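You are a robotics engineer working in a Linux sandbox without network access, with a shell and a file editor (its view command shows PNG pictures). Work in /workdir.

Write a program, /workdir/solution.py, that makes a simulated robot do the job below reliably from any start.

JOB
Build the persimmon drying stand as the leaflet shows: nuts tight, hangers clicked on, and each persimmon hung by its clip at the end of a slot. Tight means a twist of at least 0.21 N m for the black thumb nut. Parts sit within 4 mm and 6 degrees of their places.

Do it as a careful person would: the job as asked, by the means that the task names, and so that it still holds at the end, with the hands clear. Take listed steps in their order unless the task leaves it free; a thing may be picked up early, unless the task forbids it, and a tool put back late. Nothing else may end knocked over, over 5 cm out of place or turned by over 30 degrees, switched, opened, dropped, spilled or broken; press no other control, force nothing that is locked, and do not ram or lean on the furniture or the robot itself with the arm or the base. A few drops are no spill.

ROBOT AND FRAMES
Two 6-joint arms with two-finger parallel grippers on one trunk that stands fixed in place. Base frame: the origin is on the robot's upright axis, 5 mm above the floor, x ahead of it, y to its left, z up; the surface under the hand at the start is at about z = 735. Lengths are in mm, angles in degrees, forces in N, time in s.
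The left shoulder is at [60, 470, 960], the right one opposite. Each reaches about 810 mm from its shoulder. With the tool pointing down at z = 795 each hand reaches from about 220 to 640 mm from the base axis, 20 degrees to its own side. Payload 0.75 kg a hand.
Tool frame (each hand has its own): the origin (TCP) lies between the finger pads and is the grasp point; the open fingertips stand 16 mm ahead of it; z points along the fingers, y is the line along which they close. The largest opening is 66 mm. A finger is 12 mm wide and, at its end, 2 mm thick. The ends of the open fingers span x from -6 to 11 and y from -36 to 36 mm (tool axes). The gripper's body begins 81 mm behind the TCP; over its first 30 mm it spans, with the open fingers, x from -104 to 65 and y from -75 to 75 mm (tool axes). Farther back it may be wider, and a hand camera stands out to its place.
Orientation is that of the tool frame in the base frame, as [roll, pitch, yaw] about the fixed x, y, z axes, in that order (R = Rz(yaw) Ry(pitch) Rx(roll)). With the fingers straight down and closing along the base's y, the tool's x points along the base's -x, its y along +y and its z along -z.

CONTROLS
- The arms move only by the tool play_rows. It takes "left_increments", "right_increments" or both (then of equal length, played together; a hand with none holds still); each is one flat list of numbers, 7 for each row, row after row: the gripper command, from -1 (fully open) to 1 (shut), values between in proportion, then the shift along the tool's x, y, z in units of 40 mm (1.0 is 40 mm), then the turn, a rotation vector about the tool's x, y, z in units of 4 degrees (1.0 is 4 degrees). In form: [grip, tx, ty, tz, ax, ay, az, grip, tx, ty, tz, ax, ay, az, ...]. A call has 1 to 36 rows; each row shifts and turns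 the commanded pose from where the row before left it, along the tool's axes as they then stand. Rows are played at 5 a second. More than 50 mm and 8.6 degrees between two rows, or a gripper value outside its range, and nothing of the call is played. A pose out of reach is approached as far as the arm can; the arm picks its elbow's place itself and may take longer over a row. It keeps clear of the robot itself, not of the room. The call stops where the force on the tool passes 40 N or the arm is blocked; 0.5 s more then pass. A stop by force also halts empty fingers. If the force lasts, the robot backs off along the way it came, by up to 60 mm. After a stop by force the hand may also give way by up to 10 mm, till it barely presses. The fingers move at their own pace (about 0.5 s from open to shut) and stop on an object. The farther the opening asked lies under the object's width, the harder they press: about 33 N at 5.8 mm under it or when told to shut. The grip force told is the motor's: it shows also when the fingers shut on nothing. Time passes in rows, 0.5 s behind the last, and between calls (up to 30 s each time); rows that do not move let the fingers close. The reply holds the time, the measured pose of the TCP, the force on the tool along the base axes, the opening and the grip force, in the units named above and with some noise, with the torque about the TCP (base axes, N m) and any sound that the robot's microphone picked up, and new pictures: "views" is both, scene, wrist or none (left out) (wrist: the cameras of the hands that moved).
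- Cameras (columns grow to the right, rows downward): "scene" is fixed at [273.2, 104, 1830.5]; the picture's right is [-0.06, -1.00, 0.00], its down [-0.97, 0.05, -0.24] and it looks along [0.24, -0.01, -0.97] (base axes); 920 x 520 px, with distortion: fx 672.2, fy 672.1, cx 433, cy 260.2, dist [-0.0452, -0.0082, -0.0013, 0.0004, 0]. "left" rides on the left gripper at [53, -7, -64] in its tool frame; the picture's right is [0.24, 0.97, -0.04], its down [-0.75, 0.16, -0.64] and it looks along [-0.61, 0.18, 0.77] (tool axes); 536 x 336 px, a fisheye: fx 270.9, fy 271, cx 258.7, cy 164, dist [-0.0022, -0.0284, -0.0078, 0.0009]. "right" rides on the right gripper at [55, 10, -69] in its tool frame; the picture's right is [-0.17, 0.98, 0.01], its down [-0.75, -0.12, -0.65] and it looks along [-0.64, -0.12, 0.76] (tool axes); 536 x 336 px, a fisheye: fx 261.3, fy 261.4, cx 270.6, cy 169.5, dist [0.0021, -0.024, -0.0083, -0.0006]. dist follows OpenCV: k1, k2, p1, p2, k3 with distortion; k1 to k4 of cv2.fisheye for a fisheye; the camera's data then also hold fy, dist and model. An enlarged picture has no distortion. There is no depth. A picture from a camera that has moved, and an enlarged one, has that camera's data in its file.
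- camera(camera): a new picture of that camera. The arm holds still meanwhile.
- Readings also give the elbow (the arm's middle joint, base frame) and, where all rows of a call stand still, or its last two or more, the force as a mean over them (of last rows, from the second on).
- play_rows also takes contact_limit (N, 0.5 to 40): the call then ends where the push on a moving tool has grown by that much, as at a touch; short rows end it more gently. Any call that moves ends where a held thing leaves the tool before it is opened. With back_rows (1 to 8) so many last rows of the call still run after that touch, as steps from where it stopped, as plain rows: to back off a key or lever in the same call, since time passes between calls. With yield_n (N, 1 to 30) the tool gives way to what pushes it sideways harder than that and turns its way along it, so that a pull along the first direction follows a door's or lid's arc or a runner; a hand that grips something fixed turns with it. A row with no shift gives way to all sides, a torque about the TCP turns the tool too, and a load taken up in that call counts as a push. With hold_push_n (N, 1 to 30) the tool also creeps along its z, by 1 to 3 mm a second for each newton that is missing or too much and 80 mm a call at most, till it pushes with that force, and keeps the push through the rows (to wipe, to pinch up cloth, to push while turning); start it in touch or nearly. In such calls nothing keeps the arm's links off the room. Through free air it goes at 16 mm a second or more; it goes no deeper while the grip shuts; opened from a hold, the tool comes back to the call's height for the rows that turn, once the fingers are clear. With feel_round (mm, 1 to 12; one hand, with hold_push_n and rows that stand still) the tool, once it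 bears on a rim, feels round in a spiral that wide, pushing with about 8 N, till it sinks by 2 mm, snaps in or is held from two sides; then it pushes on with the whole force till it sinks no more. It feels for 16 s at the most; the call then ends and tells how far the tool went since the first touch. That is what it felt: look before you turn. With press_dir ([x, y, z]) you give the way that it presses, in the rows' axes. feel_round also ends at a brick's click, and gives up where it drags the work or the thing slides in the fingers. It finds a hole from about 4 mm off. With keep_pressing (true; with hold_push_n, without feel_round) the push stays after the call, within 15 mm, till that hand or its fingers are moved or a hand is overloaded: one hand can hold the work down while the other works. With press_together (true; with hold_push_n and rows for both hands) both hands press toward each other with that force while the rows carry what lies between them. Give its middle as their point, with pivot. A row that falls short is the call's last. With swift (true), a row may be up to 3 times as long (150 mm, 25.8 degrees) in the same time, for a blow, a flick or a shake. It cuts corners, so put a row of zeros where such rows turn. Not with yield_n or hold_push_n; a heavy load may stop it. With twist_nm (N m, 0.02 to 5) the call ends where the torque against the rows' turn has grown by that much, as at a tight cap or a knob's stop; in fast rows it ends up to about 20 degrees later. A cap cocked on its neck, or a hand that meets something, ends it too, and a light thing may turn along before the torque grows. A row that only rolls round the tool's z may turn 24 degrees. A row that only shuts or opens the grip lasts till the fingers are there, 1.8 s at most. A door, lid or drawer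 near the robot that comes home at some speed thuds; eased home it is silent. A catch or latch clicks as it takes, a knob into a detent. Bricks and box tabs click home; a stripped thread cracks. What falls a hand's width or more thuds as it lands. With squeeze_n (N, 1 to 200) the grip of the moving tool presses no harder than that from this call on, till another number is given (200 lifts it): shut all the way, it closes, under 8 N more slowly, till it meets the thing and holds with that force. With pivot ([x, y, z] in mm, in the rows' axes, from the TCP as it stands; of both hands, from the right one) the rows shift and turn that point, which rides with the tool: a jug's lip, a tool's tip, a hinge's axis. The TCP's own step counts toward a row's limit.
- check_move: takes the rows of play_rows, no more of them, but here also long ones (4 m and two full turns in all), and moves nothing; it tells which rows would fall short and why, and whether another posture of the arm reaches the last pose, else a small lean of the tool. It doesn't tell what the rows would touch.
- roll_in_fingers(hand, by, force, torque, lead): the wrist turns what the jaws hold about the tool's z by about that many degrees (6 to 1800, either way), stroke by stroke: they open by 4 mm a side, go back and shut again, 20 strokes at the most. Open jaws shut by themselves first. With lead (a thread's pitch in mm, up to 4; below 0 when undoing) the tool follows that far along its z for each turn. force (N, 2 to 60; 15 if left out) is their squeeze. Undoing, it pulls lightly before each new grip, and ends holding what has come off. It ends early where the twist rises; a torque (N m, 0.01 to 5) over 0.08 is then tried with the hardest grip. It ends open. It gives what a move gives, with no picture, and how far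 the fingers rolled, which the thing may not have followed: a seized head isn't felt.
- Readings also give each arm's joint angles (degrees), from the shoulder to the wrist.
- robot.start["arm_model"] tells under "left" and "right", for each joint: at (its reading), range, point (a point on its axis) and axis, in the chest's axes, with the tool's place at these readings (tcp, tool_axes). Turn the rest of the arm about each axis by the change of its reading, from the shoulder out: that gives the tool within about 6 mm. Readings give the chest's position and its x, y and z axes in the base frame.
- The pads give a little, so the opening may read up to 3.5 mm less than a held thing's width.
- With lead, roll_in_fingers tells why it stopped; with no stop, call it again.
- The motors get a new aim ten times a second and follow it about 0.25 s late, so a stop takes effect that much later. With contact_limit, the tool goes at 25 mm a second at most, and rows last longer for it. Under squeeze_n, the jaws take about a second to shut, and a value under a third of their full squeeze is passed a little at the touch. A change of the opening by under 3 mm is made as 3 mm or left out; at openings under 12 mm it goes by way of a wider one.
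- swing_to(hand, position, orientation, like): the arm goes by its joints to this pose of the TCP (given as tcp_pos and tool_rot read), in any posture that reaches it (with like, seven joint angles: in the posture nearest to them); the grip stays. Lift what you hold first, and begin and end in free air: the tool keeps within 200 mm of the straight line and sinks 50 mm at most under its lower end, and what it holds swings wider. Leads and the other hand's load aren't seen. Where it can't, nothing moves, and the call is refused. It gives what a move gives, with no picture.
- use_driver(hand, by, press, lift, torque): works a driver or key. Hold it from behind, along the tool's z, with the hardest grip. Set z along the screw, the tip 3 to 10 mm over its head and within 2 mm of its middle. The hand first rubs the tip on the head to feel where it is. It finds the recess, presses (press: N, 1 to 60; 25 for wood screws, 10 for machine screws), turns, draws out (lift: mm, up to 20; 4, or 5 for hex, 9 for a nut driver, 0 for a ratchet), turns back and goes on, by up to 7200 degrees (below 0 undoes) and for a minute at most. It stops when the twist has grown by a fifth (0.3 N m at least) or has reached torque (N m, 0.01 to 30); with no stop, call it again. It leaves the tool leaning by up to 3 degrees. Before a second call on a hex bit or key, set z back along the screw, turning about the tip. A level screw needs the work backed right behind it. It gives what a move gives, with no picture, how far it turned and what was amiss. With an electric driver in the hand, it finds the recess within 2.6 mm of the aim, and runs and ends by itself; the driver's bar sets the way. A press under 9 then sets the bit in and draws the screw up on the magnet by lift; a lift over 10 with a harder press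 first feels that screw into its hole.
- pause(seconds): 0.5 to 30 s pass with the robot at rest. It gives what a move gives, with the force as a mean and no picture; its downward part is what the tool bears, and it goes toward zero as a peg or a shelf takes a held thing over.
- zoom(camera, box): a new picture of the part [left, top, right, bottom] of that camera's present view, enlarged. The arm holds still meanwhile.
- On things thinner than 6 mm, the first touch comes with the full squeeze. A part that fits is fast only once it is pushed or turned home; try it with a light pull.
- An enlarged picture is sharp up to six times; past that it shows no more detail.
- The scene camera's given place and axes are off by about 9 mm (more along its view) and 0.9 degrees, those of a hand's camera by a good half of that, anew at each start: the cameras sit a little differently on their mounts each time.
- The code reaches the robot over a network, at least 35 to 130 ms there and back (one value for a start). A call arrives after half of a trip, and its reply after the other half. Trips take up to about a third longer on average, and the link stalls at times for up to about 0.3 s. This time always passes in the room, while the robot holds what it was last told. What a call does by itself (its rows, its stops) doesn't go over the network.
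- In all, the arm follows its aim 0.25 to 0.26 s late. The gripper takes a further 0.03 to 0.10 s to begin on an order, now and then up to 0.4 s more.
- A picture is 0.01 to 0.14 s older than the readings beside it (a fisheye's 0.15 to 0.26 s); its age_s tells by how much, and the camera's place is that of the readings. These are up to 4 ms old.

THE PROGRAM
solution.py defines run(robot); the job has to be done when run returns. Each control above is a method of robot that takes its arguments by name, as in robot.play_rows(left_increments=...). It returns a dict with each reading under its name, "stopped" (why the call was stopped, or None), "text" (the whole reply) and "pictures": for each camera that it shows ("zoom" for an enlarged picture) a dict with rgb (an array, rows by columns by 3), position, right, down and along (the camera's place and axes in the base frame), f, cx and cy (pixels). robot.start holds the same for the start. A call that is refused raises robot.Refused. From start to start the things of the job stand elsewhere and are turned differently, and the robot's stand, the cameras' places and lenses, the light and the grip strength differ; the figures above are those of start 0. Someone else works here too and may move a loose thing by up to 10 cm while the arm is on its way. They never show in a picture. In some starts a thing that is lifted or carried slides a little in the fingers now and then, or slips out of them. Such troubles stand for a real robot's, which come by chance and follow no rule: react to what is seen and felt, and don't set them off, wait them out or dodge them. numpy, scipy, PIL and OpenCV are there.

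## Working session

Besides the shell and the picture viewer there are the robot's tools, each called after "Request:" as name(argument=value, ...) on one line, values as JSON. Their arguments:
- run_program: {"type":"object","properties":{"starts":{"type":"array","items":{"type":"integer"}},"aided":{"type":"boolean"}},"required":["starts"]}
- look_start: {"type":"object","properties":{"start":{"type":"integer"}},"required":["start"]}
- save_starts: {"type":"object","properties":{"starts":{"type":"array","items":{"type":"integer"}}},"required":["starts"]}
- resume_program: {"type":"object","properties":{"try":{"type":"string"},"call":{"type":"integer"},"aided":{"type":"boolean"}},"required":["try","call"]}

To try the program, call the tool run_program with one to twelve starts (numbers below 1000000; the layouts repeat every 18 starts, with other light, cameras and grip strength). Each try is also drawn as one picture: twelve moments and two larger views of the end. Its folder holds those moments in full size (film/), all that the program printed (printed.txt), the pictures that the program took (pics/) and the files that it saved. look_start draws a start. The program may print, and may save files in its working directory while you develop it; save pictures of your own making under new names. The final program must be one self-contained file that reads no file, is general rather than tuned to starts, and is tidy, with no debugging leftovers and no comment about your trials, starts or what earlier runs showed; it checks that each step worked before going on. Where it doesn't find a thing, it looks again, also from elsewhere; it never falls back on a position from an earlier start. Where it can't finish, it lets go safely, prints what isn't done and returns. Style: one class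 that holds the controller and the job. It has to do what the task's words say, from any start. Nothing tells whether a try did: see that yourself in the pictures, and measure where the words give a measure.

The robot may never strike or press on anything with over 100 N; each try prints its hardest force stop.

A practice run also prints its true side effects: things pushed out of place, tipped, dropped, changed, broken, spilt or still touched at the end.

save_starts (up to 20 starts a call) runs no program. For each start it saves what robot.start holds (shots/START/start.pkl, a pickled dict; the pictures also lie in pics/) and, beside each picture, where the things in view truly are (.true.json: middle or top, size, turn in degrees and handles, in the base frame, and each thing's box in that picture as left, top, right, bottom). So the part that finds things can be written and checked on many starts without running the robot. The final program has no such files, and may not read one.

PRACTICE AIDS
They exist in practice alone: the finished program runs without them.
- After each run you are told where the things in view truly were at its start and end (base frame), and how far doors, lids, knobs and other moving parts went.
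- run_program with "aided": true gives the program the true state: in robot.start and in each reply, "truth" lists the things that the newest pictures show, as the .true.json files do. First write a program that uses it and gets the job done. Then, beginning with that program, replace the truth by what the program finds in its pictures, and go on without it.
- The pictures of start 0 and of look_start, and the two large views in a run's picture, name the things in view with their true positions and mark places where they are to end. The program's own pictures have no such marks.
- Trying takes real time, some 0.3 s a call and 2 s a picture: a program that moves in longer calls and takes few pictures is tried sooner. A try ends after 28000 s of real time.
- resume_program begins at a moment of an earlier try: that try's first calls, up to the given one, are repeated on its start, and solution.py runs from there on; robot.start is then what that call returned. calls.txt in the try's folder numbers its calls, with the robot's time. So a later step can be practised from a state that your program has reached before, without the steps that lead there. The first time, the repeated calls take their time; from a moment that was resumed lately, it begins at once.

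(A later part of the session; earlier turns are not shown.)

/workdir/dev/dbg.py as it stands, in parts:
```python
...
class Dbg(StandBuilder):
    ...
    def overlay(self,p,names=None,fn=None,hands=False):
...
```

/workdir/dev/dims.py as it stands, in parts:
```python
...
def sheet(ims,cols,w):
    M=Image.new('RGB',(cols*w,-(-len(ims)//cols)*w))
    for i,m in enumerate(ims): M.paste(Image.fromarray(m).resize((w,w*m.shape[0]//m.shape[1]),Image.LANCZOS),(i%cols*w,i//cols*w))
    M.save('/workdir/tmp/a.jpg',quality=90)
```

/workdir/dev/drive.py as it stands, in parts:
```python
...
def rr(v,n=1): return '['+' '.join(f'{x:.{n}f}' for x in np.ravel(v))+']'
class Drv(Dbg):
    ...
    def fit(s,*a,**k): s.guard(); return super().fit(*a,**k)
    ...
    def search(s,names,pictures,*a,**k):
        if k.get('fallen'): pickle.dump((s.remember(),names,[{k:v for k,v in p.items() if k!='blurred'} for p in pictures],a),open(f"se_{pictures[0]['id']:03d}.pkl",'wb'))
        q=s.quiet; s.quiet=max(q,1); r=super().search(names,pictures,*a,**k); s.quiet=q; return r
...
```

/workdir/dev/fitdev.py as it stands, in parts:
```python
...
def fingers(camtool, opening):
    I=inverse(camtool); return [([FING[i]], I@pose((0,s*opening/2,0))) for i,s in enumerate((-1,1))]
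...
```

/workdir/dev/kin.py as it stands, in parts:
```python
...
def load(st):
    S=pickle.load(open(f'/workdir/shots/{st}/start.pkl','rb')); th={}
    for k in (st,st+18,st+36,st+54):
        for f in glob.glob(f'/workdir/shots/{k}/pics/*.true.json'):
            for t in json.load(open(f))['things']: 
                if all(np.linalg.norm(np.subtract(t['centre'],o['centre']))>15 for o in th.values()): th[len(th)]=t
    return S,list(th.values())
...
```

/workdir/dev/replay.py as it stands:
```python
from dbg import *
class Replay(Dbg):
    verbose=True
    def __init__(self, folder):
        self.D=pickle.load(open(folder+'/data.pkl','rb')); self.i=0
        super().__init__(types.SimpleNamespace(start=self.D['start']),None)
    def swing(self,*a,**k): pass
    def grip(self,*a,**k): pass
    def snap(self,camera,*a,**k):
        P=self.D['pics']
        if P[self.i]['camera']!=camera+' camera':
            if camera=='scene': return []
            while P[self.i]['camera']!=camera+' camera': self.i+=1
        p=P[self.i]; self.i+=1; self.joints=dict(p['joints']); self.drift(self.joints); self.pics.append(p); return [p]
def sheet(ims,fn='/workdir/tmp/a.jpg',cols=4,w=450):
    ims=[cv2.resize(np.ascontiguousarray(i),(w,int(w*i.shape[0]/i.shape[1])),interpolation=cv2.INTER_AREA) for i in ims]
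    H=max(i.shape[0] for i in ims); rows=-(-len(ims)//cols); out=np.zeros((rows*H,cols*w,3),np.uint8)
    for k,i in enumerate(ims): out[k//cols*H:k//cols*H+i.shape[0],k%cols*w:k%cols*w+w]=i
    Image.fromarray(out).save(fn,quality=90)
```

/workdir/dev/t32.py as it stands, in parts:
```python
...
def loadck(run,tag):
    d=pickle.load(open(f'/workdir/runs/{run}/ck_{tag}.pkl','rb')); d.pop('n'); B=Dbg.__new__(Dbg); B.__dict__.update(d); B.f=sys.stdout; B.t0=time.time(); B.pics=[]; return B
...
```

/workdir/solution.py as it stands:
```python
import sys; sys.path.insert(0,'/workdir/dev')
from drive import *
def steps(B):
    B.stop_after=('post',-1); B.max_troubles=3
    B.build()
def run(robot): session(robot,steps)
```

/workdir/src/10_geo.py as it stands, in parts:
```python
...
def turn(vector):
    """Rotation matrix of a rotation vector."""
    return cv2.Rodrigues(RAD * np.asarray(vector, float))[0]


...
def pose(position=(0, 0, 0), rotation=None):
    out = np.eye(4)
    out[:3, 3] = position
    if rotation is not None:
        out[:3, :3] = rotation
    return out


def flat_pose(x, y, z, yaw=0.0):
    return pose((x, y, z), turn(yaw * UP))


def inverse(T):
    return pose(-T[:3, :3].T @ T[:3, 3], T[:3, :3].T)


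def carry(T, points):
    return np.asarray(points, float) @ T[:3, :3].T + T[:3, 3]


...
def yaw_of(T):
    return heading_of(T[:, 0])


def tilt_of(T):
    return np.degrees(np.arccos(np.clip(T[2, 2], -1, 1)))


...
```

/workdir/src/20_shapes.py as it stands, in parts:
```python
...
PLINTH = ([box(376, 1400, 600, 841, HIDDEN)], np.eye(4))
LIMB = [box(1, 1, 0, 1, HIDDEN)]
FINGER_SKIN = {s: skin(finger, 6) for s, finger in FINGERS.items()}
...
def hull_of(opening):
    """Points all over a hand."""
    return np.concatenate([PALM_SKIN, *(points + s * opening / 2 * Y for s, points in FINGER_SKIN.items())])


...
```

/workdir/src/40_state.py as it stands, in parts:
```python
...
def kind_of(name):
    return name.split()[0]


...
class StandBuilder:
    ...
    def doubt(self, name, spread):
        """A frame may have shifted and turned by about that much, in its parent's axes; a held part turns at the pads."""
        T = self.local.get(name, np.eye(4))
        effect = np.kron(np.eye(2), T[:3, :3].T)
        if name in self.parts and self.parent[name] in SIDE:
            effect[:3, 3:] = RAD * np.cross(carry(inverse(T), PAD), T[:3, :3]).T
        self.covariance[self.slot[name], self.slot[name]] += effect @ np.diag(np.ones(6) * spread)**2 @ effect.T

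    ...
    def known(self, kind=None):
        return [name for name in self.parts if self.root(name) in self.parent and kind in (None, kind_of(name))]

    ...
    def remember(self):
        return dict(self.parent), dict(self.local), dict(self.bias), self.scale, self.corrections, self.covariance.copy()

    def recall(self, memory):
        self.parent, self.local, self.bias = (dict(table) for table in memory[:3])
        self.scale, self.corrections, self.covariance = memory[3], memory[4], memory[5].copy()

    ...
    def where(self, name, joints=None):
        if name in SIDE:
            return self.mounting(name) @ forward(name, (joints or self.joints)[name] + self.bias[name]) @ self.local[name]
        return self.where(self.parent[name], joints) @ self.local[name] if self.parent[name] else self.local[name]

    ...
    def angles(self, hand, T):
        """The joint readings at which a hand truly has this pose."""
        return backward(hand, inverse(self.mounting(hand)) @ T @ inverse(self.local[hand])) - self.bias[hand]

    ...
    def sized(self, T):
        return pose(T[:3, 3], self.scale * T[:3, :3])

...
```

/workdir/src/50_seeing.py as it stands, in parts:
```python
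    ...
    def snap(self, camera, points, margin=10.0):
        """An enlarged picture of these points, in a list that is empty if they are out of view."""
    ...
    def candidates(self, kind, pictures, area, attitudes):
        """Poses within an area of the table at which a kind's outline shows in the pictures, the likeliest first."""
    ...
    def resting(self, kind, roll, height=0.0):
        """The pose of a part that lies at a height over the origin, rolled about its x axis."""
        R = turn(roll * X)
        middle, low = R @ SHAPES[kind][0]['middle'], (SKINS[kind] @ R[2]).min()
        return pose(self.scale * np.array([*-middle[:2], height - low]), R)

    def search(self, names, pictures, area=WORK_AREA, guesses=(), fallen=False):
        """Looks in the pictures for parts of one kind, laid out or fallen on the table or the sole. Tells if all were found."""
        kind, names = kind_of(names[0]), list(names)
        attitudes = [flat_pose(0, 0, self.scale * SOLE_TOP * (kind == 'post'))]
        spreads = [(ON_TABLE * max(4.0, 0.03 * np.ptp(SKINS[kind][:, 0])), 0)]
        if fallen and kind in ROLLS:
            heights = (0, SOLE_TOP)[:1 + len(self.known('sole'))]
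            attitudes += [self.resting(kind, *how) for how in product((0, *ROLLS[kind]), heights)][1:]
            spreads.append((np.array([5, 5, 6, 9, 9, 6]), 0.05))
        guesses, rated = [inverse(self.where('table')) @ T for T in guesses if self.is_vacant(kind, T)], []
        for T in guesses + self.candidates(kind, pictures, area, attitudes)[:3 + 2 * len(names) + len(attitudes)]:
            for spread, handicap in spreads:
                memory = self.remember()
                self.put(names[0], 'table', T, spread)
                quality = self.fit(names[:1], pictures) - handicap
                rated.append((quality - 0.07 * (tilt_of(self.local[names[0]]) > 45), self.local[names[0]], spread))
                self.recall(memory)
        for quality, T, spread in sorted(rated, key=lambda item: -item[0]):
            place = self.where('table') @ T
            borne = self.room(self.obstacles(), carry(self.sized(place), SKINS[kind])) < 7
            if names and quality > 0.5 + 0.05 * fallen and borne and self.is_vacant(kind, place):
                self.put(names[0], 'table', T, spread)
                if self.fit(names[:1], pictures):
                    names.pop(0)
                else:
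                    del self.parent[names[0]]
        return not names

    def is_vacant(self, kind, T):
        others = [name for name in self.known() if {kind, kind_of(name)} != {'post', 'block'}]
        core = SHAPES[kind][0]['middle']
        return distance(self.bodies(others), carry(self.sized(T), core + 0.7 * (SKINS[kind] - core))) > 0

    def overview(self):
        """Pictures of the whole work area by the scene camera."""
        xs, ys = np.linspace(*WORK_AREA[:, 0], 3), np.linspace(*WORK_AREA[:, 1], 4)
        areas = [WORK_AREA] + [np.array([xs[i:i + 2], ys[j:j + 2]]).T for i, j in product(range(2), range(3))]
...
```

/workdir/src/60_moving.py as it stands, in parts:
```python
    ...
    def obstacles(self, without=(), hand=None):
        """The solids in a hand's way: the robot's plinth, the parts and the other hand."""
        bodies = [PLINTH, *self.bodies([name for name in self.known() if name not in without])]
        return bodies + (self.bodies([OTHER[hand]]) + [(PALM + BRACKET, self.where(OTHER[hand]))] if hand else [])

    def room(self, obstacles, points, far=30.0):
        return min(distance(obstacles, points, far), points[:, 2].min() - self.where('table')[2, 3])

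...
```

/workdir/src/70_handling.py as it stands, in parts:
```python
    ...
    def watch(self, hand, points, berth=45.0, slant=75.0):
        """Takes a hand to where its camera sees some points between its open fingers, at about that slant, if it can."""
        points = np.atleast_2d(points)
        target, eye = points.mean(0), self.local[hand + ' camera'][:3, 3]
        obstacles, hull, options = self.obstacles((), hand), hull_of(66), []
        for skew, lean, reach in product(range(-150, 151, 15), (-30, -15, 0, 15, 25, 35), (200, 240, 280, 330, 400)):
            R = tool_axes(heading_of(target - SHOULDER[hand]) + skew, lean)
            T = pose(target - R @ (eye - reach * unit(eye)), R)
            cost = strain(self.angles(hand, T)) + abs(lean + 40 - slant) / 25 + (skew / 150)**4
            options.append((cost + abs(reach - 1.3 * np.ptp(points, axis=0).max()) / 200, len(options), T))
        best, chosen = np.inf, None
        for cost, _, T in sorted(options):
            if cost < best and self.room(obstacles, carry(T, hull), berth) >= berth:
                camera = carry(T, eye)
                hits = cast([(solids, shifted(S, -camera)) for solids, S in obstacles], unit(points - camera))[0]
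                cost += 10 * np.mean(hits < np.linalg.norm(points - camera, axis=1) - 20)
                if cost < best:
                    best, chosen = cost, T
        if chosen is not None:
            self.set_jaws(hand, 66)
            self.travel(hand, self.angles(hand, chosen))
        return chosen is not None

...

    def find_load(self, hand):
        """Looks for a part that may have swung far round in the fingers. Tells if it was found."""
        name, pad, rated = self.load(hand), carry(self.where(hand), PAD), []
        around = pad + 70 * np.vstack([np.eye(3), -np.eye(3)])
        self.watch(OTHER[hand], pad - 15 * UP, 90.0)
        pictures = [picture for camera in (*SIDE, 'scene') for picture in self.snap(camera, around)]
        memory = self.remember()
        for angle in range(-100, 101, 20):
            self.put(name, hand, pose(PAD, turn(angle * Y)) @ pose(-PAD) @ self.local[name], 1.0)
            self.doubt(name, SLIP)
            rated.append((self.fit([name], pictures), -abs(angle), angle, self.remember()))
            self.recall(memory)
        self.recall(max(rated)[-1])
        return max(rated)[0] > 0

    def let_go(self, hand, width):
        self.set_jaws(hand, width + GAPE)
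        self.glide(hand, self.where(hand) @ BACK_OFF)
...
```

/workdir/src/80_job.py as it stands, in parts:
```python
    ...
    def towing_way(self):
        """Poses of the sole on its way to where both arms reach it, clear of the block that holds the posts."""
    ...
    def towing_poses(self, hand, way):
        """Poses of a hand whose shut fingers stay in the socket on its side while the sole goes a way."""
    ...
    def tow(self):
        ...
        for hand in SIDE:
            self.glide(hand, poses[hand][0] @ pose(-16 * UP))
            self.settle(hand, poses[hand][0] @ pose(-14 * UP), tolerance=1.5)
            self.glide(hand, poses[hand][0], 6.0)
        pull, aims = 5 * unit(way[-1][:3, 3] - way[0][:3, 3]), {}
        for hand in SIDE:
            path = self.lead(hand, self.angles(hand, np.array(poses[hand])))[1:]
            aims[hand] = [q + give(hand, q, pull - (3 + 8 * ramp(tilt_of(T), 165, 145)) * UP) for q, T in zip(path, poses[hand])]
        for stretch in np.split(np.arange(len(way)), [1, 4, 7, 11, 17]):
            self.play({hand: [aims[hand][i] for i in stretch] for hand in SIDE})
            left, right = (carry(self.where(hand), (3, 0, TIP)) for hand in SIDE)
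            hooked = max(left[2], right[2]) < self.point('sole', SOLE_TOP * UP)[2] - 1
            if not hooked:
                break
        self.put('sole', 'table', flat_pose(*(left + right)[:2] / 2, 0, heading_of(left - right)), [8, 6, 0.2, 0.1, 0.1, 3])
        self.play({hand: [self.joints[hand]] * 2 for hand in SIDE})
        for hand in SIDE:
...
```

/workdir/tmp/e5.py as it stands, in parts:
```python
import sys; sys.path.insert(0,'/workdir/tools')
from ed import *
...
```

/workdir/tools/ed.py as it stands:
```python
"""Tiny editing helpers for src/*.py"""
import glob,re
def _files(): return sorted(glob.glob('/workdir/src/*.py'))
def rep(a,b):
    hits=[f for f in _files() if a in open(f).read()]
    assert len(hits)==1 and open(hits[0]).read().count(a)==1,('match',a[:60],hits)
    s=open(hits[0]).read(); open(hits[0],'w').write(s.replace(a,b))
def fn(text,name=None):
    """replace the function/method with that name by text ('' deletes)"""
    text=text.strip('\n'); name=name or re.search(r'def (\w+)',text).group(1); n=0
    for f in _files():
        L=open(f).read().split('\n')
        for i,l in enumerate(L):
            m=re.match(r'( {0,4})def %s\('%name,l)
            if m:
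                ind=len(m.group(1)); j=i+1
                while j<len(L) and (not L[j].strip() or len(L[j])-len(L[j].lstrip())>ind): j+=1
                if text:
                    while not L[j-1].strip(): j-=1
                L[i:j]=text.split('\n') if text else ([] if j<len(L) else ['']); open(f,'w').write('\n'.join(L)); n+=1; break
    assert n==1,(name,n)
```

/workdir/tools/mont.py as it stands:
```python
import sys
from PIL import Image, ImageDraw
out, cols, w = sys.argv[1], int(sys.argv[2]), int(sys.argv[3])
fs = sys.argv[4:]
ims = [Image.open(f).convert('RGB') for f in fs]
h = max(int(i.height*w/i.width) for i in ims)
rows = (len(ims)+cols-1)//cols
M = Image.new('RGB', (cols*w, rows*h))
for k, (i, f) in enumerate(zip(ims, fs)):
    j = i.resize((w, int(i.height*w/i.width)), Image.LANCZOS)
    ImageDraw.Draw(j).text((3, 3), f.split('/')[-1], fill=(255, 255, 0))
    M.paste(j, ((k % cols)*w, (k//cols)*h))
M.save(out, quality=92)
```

```bash
cd /workdir && python tools/mont.py tmp/a.jpg 3 480 runs/037_start3/pics/{271,277,279}_zoom.png runs/037_start17/film/$(ls runs/037_start17/film | sed -n 10p) runs/037_start17/film/$(ls runs/037_start17/film | sed -n 11p); ls runs/037_start17/film; grep -n "" runs/037_start17/lags.txt | awk 'NR>1' | tail -42 | head -12
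```

```text
00_0s.png
01_42s.png
02_65s.png
03_89s.png
04_128s.png
05_156s.png
06_202s.png
07_239s.png
08_293s.png
09_351s.png
10_425s.png
11_492s.png
107:1 -24.92 53.6 58.73 1.21 63.18 -0.27 0.12 -0.5 -0.17 0.01 0.06 0.15 -5.0 2.1 2.1 -0.03 -0.19 0.01
108:1 -24.88 53.77 58.64 1.64 63.39 -0.22 0.1 -0.67 -0.68 0.09 -0.23 0.1 -13.8 6.1 1.3 -0.1 -0.12 0.0
109:1 -24.9 53.76 58.5 1.74 63.03 -0.19 0.09 -0.66 -0.86 -0.06 0.19 0.02 -1.1 0.8 0.2 0.13 0.2 -0.01
110:1 -24.91 54.98 58.42 1.76 61.69 -0.25 0.13 -0.28 -0.92 -0.32 -0.02 0.13 -6.5 3.3 3.1 0.07 0.21 0.0
111:-1 41.49 62.53 50.91 -25.67 33.46 -55.18 -0.06 -0.6 -0.68 0.0 0.09 0.03 -5.8 -2.5 2.8 -0.12 0.08 -0.05
112:-1 41.46 62.54 50.88 -25.62 33.1 -55.2 -0.03 -0.56 -0.95 -0.13 -0.23 0.15 -9.6 -7.7 3.5 -0.11 0.15 -0.12
113:-1 41.48 62.52 50.62 -25.74 32.86 -55.03 -0.03 -0.48 -0.98 -0.1 -0.03 0.05 -10.5 -8.8 4.4 -0.12 0.13 -0.03
114:-1 41.2 66.3 44.89 -24.07 35.05 -57.0 -0.1 -0.21 -1.01 0.03 0.23 -0.19 -13.0 -11.4 3.8 0.12 -0.14 0.07
115:1 -25.03 55.15 58.48 1.55 61.57 -0.27 -0.73 0.16 -0.48 -0.54 0.76 0.09 4.9 1.9 8.3 -0.06 0.07 0.03
116:-1 41.23 66.11 45.29 -24.6 34.91 -56.39 0.42 1.92 -0.06 1.13 1.24 -0.81 9.1 6.0 13.6 0.24 0.13 0.01
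117:1 -26.36 53.16 61.52 1.44 64.42 -0.28 -0.4 -1.82 -0.18 -0.47 1.11 0.1 16.3 -6.5 -1.6 -0.14 -0.17 0.02
118:-1 41.63 63.17 47.7 -17.4 41.29 -62.9 0.9 -0.69 0.08 0.52 1.13 -0.29 14.4 8.0 5.5 0.18 -0.18 0.03
```

View /workdir/tmp/a.jpg

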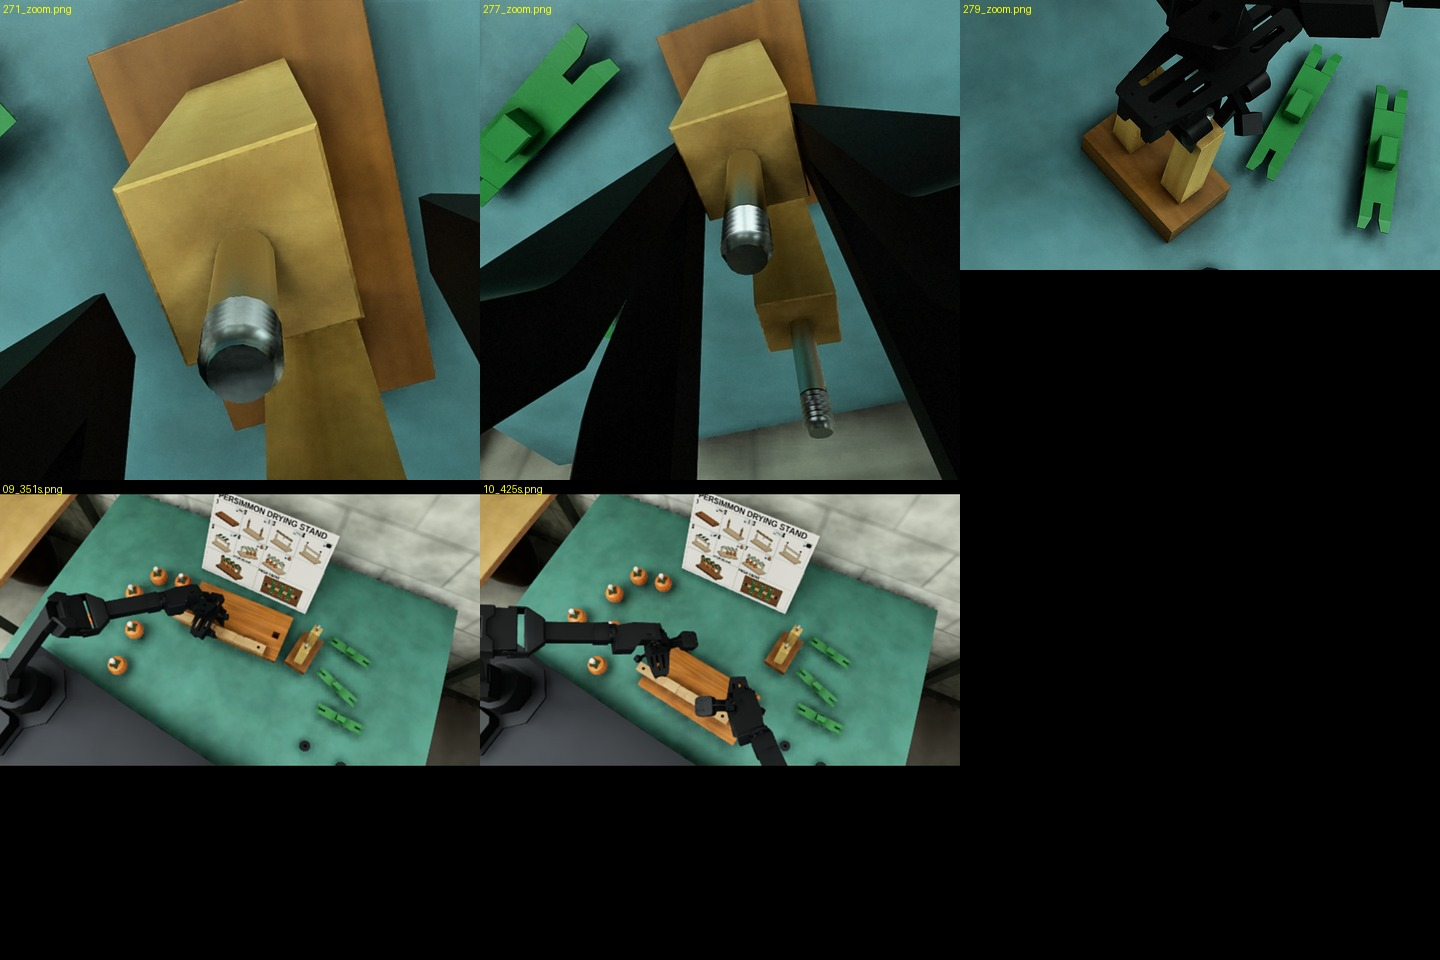

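```bash
cd /workdir/dev && cat t32.py; cat > t60.py <<'EOF'
from t32 import *
C=loadck('037_start17','trouble203')
way=C.towing_way(); print(way[-1][:3,3],C.scale)
for h in SIDE:
    P=C.towing_poses(h,way); q=C.angles(h,np.array(P))
    print(h); print(q[[0,10,16,22,26,28,29]].round(1)); print('now',C.joints[h].round(1),carry(C.where(h),(3,0,TIP)),C.reply[h+'_force'],C.reply[h+'_wrist_torque'],C.reply[h+'_elbow'])
print(C.reply['text'][:900])
EOF
python t60.py
```

```text
from drive import *
from replay import sheet
def loadck(run,tag):
    d=pickle.load(open(f'/workdir/runs/{run}/ck_{tag}.pkl','rb')); d.pop('n'); B=Dbg.__new__(Dbg); B.__dict__.update(d); B.f=sys.stdout; B.t0=time.time(); B.pics=[]; return B
if __name__=='__main__':
    B=loadck('034_start2','end'); ims=[]
    for f in sorted(glob.glob('/workdir/runs/034_start2/se_*.pkl')):
        mem,names,P,a=pickle.load(open(f,'rb')); B.recall(mem); print(f[-10:],a[0].ravel(),[p['camera'][0] for p in P])
        for p in P[:2]:
            if p['camera'][0]=='s' and len(ims)>2: continue
            im=p['rgb'].copy(); s=PLINTH[0][0]
            for e in s['edges']:
                Q=carry(B.view(p),np.linspace(*np.maximum(s['corners'][e],[-1e3,-1e3,B.where('table')[2,3]]),60)); Q=Q[Q[:,2]>5]
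                if len(Q)>1: cv2.polylines(im,[np.round(project(p,Q)).astype(np.int32)],False,(255,255,0),2)
            ims.append(im)
    sheet(ims[:12],w=380)
[350.   -0.  732.7] 1.04979565707923
left
[[-24.9  55.2  58.2   1.6  61.8  -0.3]
 [-28.8  48.4  72.2   1.5  65.1  -0.3]
 [-32.4  42.1  84.9   1.4  58.7  -0.3]
 [-38.2  38.1  92.8   1.3  54.7  -0.2]
 [-44.   37.5  94.2   1.3  54.1  -0.2]
 [-47.5  38.   93.1   1.2  54.6  -0.2]
 [-49.3  38.5  91.9   1.2  55.2  -0.2]]
now [-46.5  37.4  93.2   1.8  55.   -0. ] [363.33 161.78 752.22] [-0.1, -1.4, -0.3] [-0.19, -0.09, -0.01] [218.0, 303.0, 1161.9]
right
[[ 41.2  66.5  44.6 -24.2  35.1 -57.1]
 [ 44.7  58.   55.7 -10.8  48.2 -68.4]
 [ 46.9  53.6  62.5  -6.5  54.2 -71.8]
 [ 48.3  49.8  69.2  -2.5  62.  -75.1]
 [ 49.   42.7  83.6  -2.   56.3 -75.5]
 [ 48.9  38.5  92.1  -2.1  52.  -75.5]
 [ 48.7  36.3  96.5  -2.1  49.8 -75.5]]
now [ 49.2  36.9  92.2  -1.5  51.6 -75.8] [ 361.05 -122.43  760.38] [-6.1, -6.7, 1.4] [0.09, -0.16, -0.02] [209.1, -297.9, 1164.0]
clock: 416.6
left_tcp_pos: [365.4, 156.0, 768.0]
left_tool_rot: [178.6, -5.6, 132.5]
left_force: [-0.1, -1.4, -0.3]
left_wrist_torque: [-0.19, -0.09, -0.01]
left_opening: 0.0
left_grip_force: 0.1
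left_joint angles: [46.5, 37.4, 0.0, 93.1, -1.8, 55.1, 0.0]
left_elbow: [218.0, 303.0, 1161.9]
right_tcp_pos: [362.6, -126.0, 775.1]
right_tool_rot: [179.6, -1.3, -54.1]
right_force: [-6.1, -6.7, 1.4]
right_wrist_torque: [0.09, -0.16, -0.02]
right_opening: 0.0
right_grip_force: 20.0
right_joint angles: [49.2, 37.0, 0.0, 92.2, -1.6, 51.6, -75.7]
right_elbow: [209.1, -297.9, 1164.0]
left joints allow a turn about the tool's z of: [170.0, -170.0]
right joints allow a turn about the tool's z of: [250.0, -100.0]
chest position: [-0.3, -0.0, 959.9]
chest axes: [[1.0, 0.0, 0.0], [0.0, 1.0, 0.0], [0.0, 0.0, 1.0]]
stops so far: 1, the hardest at 40 N
stopped in row 13 (left hand): the force on the tool p
```

```bash
cd /workdir/dev && cat > se.py <<'EOF'
"""se.py run id : replay a logged search"""
from t32 import *
def again(run,i,show=True):
    tag=sorted(glob.glob(f'/workdir/runs/{run}/ck_*.pkl'))[0].split('ck_')[-1][:-4]
    C=loadck(run,tag); mem,names,P,a=pickle.load(open(f'/workdir/runs/{run}/se_{int(i):03d}.pkl','rb')); C.recall(mem); C.quiet=1
    print(names,a[0].ravel(),len(a[1]),[p['camera'][0] for p in P]); fit=C.fit
    def f2(n,p,*x,**k):
        b=C.where(n[0]); q=fit(n,p,least=.2); e=C.where(n[0])
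        if show: print(f'  {rr(b[:3,3],0)} y{yaw_of(b):.0f} t{tilt_of(b):.0f} -> {q:.2f} {rr(e[:3,3],0)} y{yaw_of(e):.0f} t{tilt_of(e):.0f}',C.is_vacant(kind_of(n[0]),e))
        return q if q>=.5 else 0
    C.fit=f2; t=time.time(); r=C.search(names,P,*a,fallen=True); print(r,time.time()-t,*((C.where(names[0])[:3,3],tilt_of(C.where(names[0]))) if r else ())); return C,P
if __name__=='__main__':
    C,P=again(*sys.argv[1:3]); sheet([C.overlay(p) for p in P[:4]],w=390)
EOF
python se.py 037_start17 87
```

```text
['sole'] [ 525. -125.  775.  125.] 0 ['l', 'r', 's', 's', 's', 's', 's', 's']
False 0.37987709045410156
```

View /workdir/tmp/a.jpg

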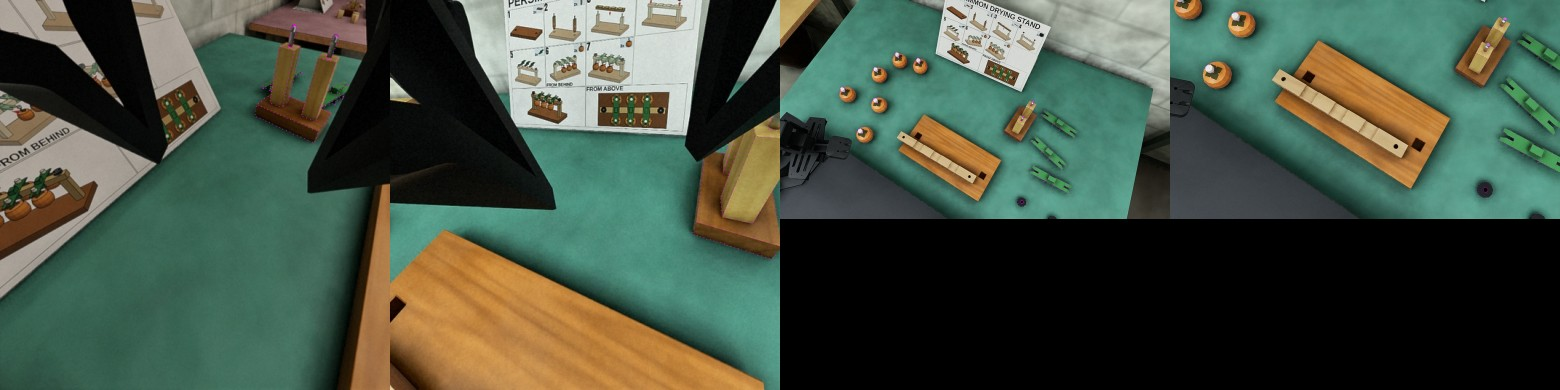

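```bash
cd /workdir/dev && python se.py 037_start17 93
```

```text
['beam'] [195.   -73.57 416.43 176.43] 1 ['l', 'r', 's', 's', 's', 's', 's']
  [291 51 760] y89 t1 -> 0.63 [329 26 760] y91 t1 False
  [291 51 760] y89 t1 -> 0.38 [301 49 753] y91 t3 False
  [300 32 783] y90 t180 -> 0.72 [329 36 783] y91 t180 False
  [300 32 783] y90 t180 -> 0.60 [300 26 774] y91 t177 False
  [300 11 783] y-90 t180 -> 0.68 [329 7 783] y-89 t180 False
  [300 11 783] y-90 t180 -> 0.28 [300 8 777] y-89 t169 False
  [300 -10 760] y90 t0 -> 0.57 [330 -21 760] y91 t0 False
  [300 -10 760] y90 t0 -> 0.42 [301 -18 759] y91 t1 False
  [300 -10 783] y-90 t180 -> 0.63 [329 -13 783] y-89 t180 False
  [300 -10 783] y-90 t180 -> 0.52 [300 2 778] y-89 t179 False
  [300 32 760] y90 t0 -> 0.58 [329 26 760] y91 t0 False
  [300 32 760] y90 t0 -> 0.47 [302 28 747] y91 t6 False
  [300 11 760] y90 t0 -> 0.55 [329 7 760] y91 t0 False
  [300 11 760] y90 t0 -> 0.43 [302 11 754] y91 t6 False
  [300 -31 783] y-90 t180 -> 0.65 [329 -20 783] y-89 t180 False
  [300 -31 783] y-90 t180 -> 0.23 [301 -32 779] y-89 t169 False
  [300 -31 760] y90 t0 -> 0.57 [330 -21 760] y91 t0 False
  [300 -31 760] y90 t0 -> 0.40 [302 -26 756] y91 t4 False
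  [300 53 783] y90 t180 -> 0.81 [328 54 783] y91 t180 False
  [300 53 783] y90 t180 -> 0.27 [300 54 777] y91 t169 False
  [343 53 783] y99 t180 -> 0.81 [329 54 783] y91 t180 False
  [343 53 783] y99 t180 -> 0.91 [329 54 782] y91 t180 False
  [309 11 775] y-90 t90 -> 0.55 [314 7 774] y-89 t90 False
  [309 11 775] y-90 t90 -> 0.50 [314 8 769] y-89 t88 False
  [329 54 782] y91 t180 -> 0.91 [329 54 782] y91 t179 False
True 10.563461303710938 [328.6   54.28 782.35] 179.12057430198396
```

```bash
cd /workdir && cat > tmp/e6.py <<'EOF'
import sys; sys.path.insert(0,'/workdir/tools')
from ed import *
fn('''
    def search(self, names, pictures, area=WORK_AREA, guesses=(), fallen=False):
        """Looks in the pictures for parts of one kind, laid out or fallen on the table or the sole. Tells if all were found."""
        kind, names, rated = kind_of(names[0]), list(names), []
        attitudes, length = [flat_pose(0, 0, self.scale * SOLE_TOP * (kind == 'post'))], np.ptp(SKINS[kind][:, 0])
        spreads = [(ON_TABLE * max(4.0, 0.03 * length), 0)]
        if fallen and kind in ROLLS:
            heights = (0, SOLE_TOP)[:1 + len(self.known('sole'))]
            attitudes += [self.resting(kind, *how) for how in product((0, *ROLLS[kind]), heights)][1:]
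            spreads.append((np.array([5, 5, 6, 9, 9, 6]), 0.05))

        def rate(starts):
            for start, (spread, handicap) in product(starts, spreads):
                memory = self.remember()
                self.put(names[0], 'table', start, spread)
                quality = self.fit(names[:1], pictures) - handicap
                rated.append((quality - 0.07 * (tilt_of(self.local[names[0]]) > 45), self.local[names[0]], spread))
                self.recall(memory)
            rated.sort(key=lambda item: -item[0])

        rate([inverse(self.where('table')) @ T for T in guesses if self.is_vacant(kind, T)])
        rate(self.candidates(kind, pictures, area, attitudes)[:3 + 2 * len(names) + len(attitudes)])
        if fallen and rated:
            spot = flat_pose(*carry(self.sized(rated[0][1]), SHAPES[kind][0]['middle'])[:2], 0, yaw_of(rated[0][1]))
            rate([spot @ pose(slide * length * X) @ upright for slide in (-0.08, 0, 0.08) for upright in attitudes[:2]])
        for quality, T, spread in rated:
            place = self.where('table') @ T
            borne = self.room(self.obstacles(), carry(self.sized(place), SKINS[kind])) < 7
            if names and quality > 0.5 and borne and self.is_vacant(kind, place):
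                self.put(names[0], 'table', T, spread)
                if self.fit(names[:1], pictures):
                    names.pop(0)
                else:
                    del self.parent[names[0]]
        return not names
''')
fn('''
    def find_load(self, hand):
        """Looks for a part that may have swung far round or slid far down in the fingers. Tells if it was found."""
        name, pad, rated = self.load(hand), carry(self.where(hand), PAD), []
        around = pad + 70 * np.vstack([np.eye(3), -np.eye(3)])
        self.watch(OTHER[hand], pad - 15 * UP, 90.0)
        pictures = [picture for camera in (*SIDE, 'scene') for picture in self.snap(camera, around)]
        memory = self.remember()
        slips = [pose(PAD, turn(angle * Y)) @ pose(-PAD) for angle in sorted(range(-100, 101, 20), key=abs)]
        for slip in slips + [pose(-fall * self.where(hand)[2, :3]) for fall in (12, 24, 36, 48)]:
            self.put(name, hand, slip @ self.local[name], 1.0)
            self.doubt(name, SLIP)
            rated.append((self.fit([name], pictures), -len(rated), self.remember()))
            self.recall(memory)
        self.recall(max(rated)[-1])
        return max(rated)[0] > 0
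''')
rep("quality > 0.5 and borne","quality > 0.5 + 0.03 * fallen and borne")
rep("obstacles, hull, options = self.obstacles((), hand), hull_of(66), []","obstacles, hull, options = [BACKDROP, *self.obstacles((), hand)], hull_of(66), []")
rep("LIMB = [","BACKDROP = ([box(400, 1400, 600, 1050, HIDDEN, 980)], np.eye(4))  # where the leaflet stands\nLIMB = [")
rep("np.split(np.arange(len(way)), [1, 4, 7, 11, 17])","np.split(np.arange(len(way)), [1, 4, 7, 11, 16, 21, 25, 28])")
EOF
python tmp/e6.py; cd dev; python se.py 037_start17 93 | tail -15; cp wrap_full.py ../solution.py; cat ../solution.py
```

```text
  [309 11 775] y-90 t90 -> 0.50 [314 8 769] y-89 t88 False
  [329 29 733] y91 t0 -> 0.32 [328 39 733] y89 t0 False
  [329 29 733] y91 t0 -> 0.62 [333 29 740] y92 t9 False
  [329 29 760] y91 t0 -> 0.84 [329 54 760] y91 t0 False
  [329 29 760] y91 t0 -> 0.93 [329 54 758] y91 t0 False
  [329 54 733] y91 t0 -> 0.73 [331 64 733] y90 t0 False
  [329 54 733] y91 t0 -> 0.94 [329 54 758] y91 t1 False
  [329 54 760] y91 t0 -> 0.84 [329 54 760] y91 t0 False
  [329 54 760] y91 t0 -> 0.94 [329 54 758] y91 t0 False
  [329 79 733] y91 t0 -> 0.72 [331 64 733] y90 t0 False
  [329 79 733] y91 t0 -> 0.62 [333 73 733] y90 t11 False
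  [329 79 760] y91 t0 -> 0.84 [329 54 760] y91 t0 False
  [329 79 760] y91 t0 -> 0.94 [329 55 758] y91 t0 False
  [329 55 758] y91 t0 -> 0.94 [329 54 758] y91 t0 False
True 14.040852546691895 [328.8   54.41 758.33] 0.22756564806869944
import sys; sys.path.insert(0,'/workdir/dev')
from drive import *
def steps(B): B.build()
def run(robot): session(robot,steps)
```

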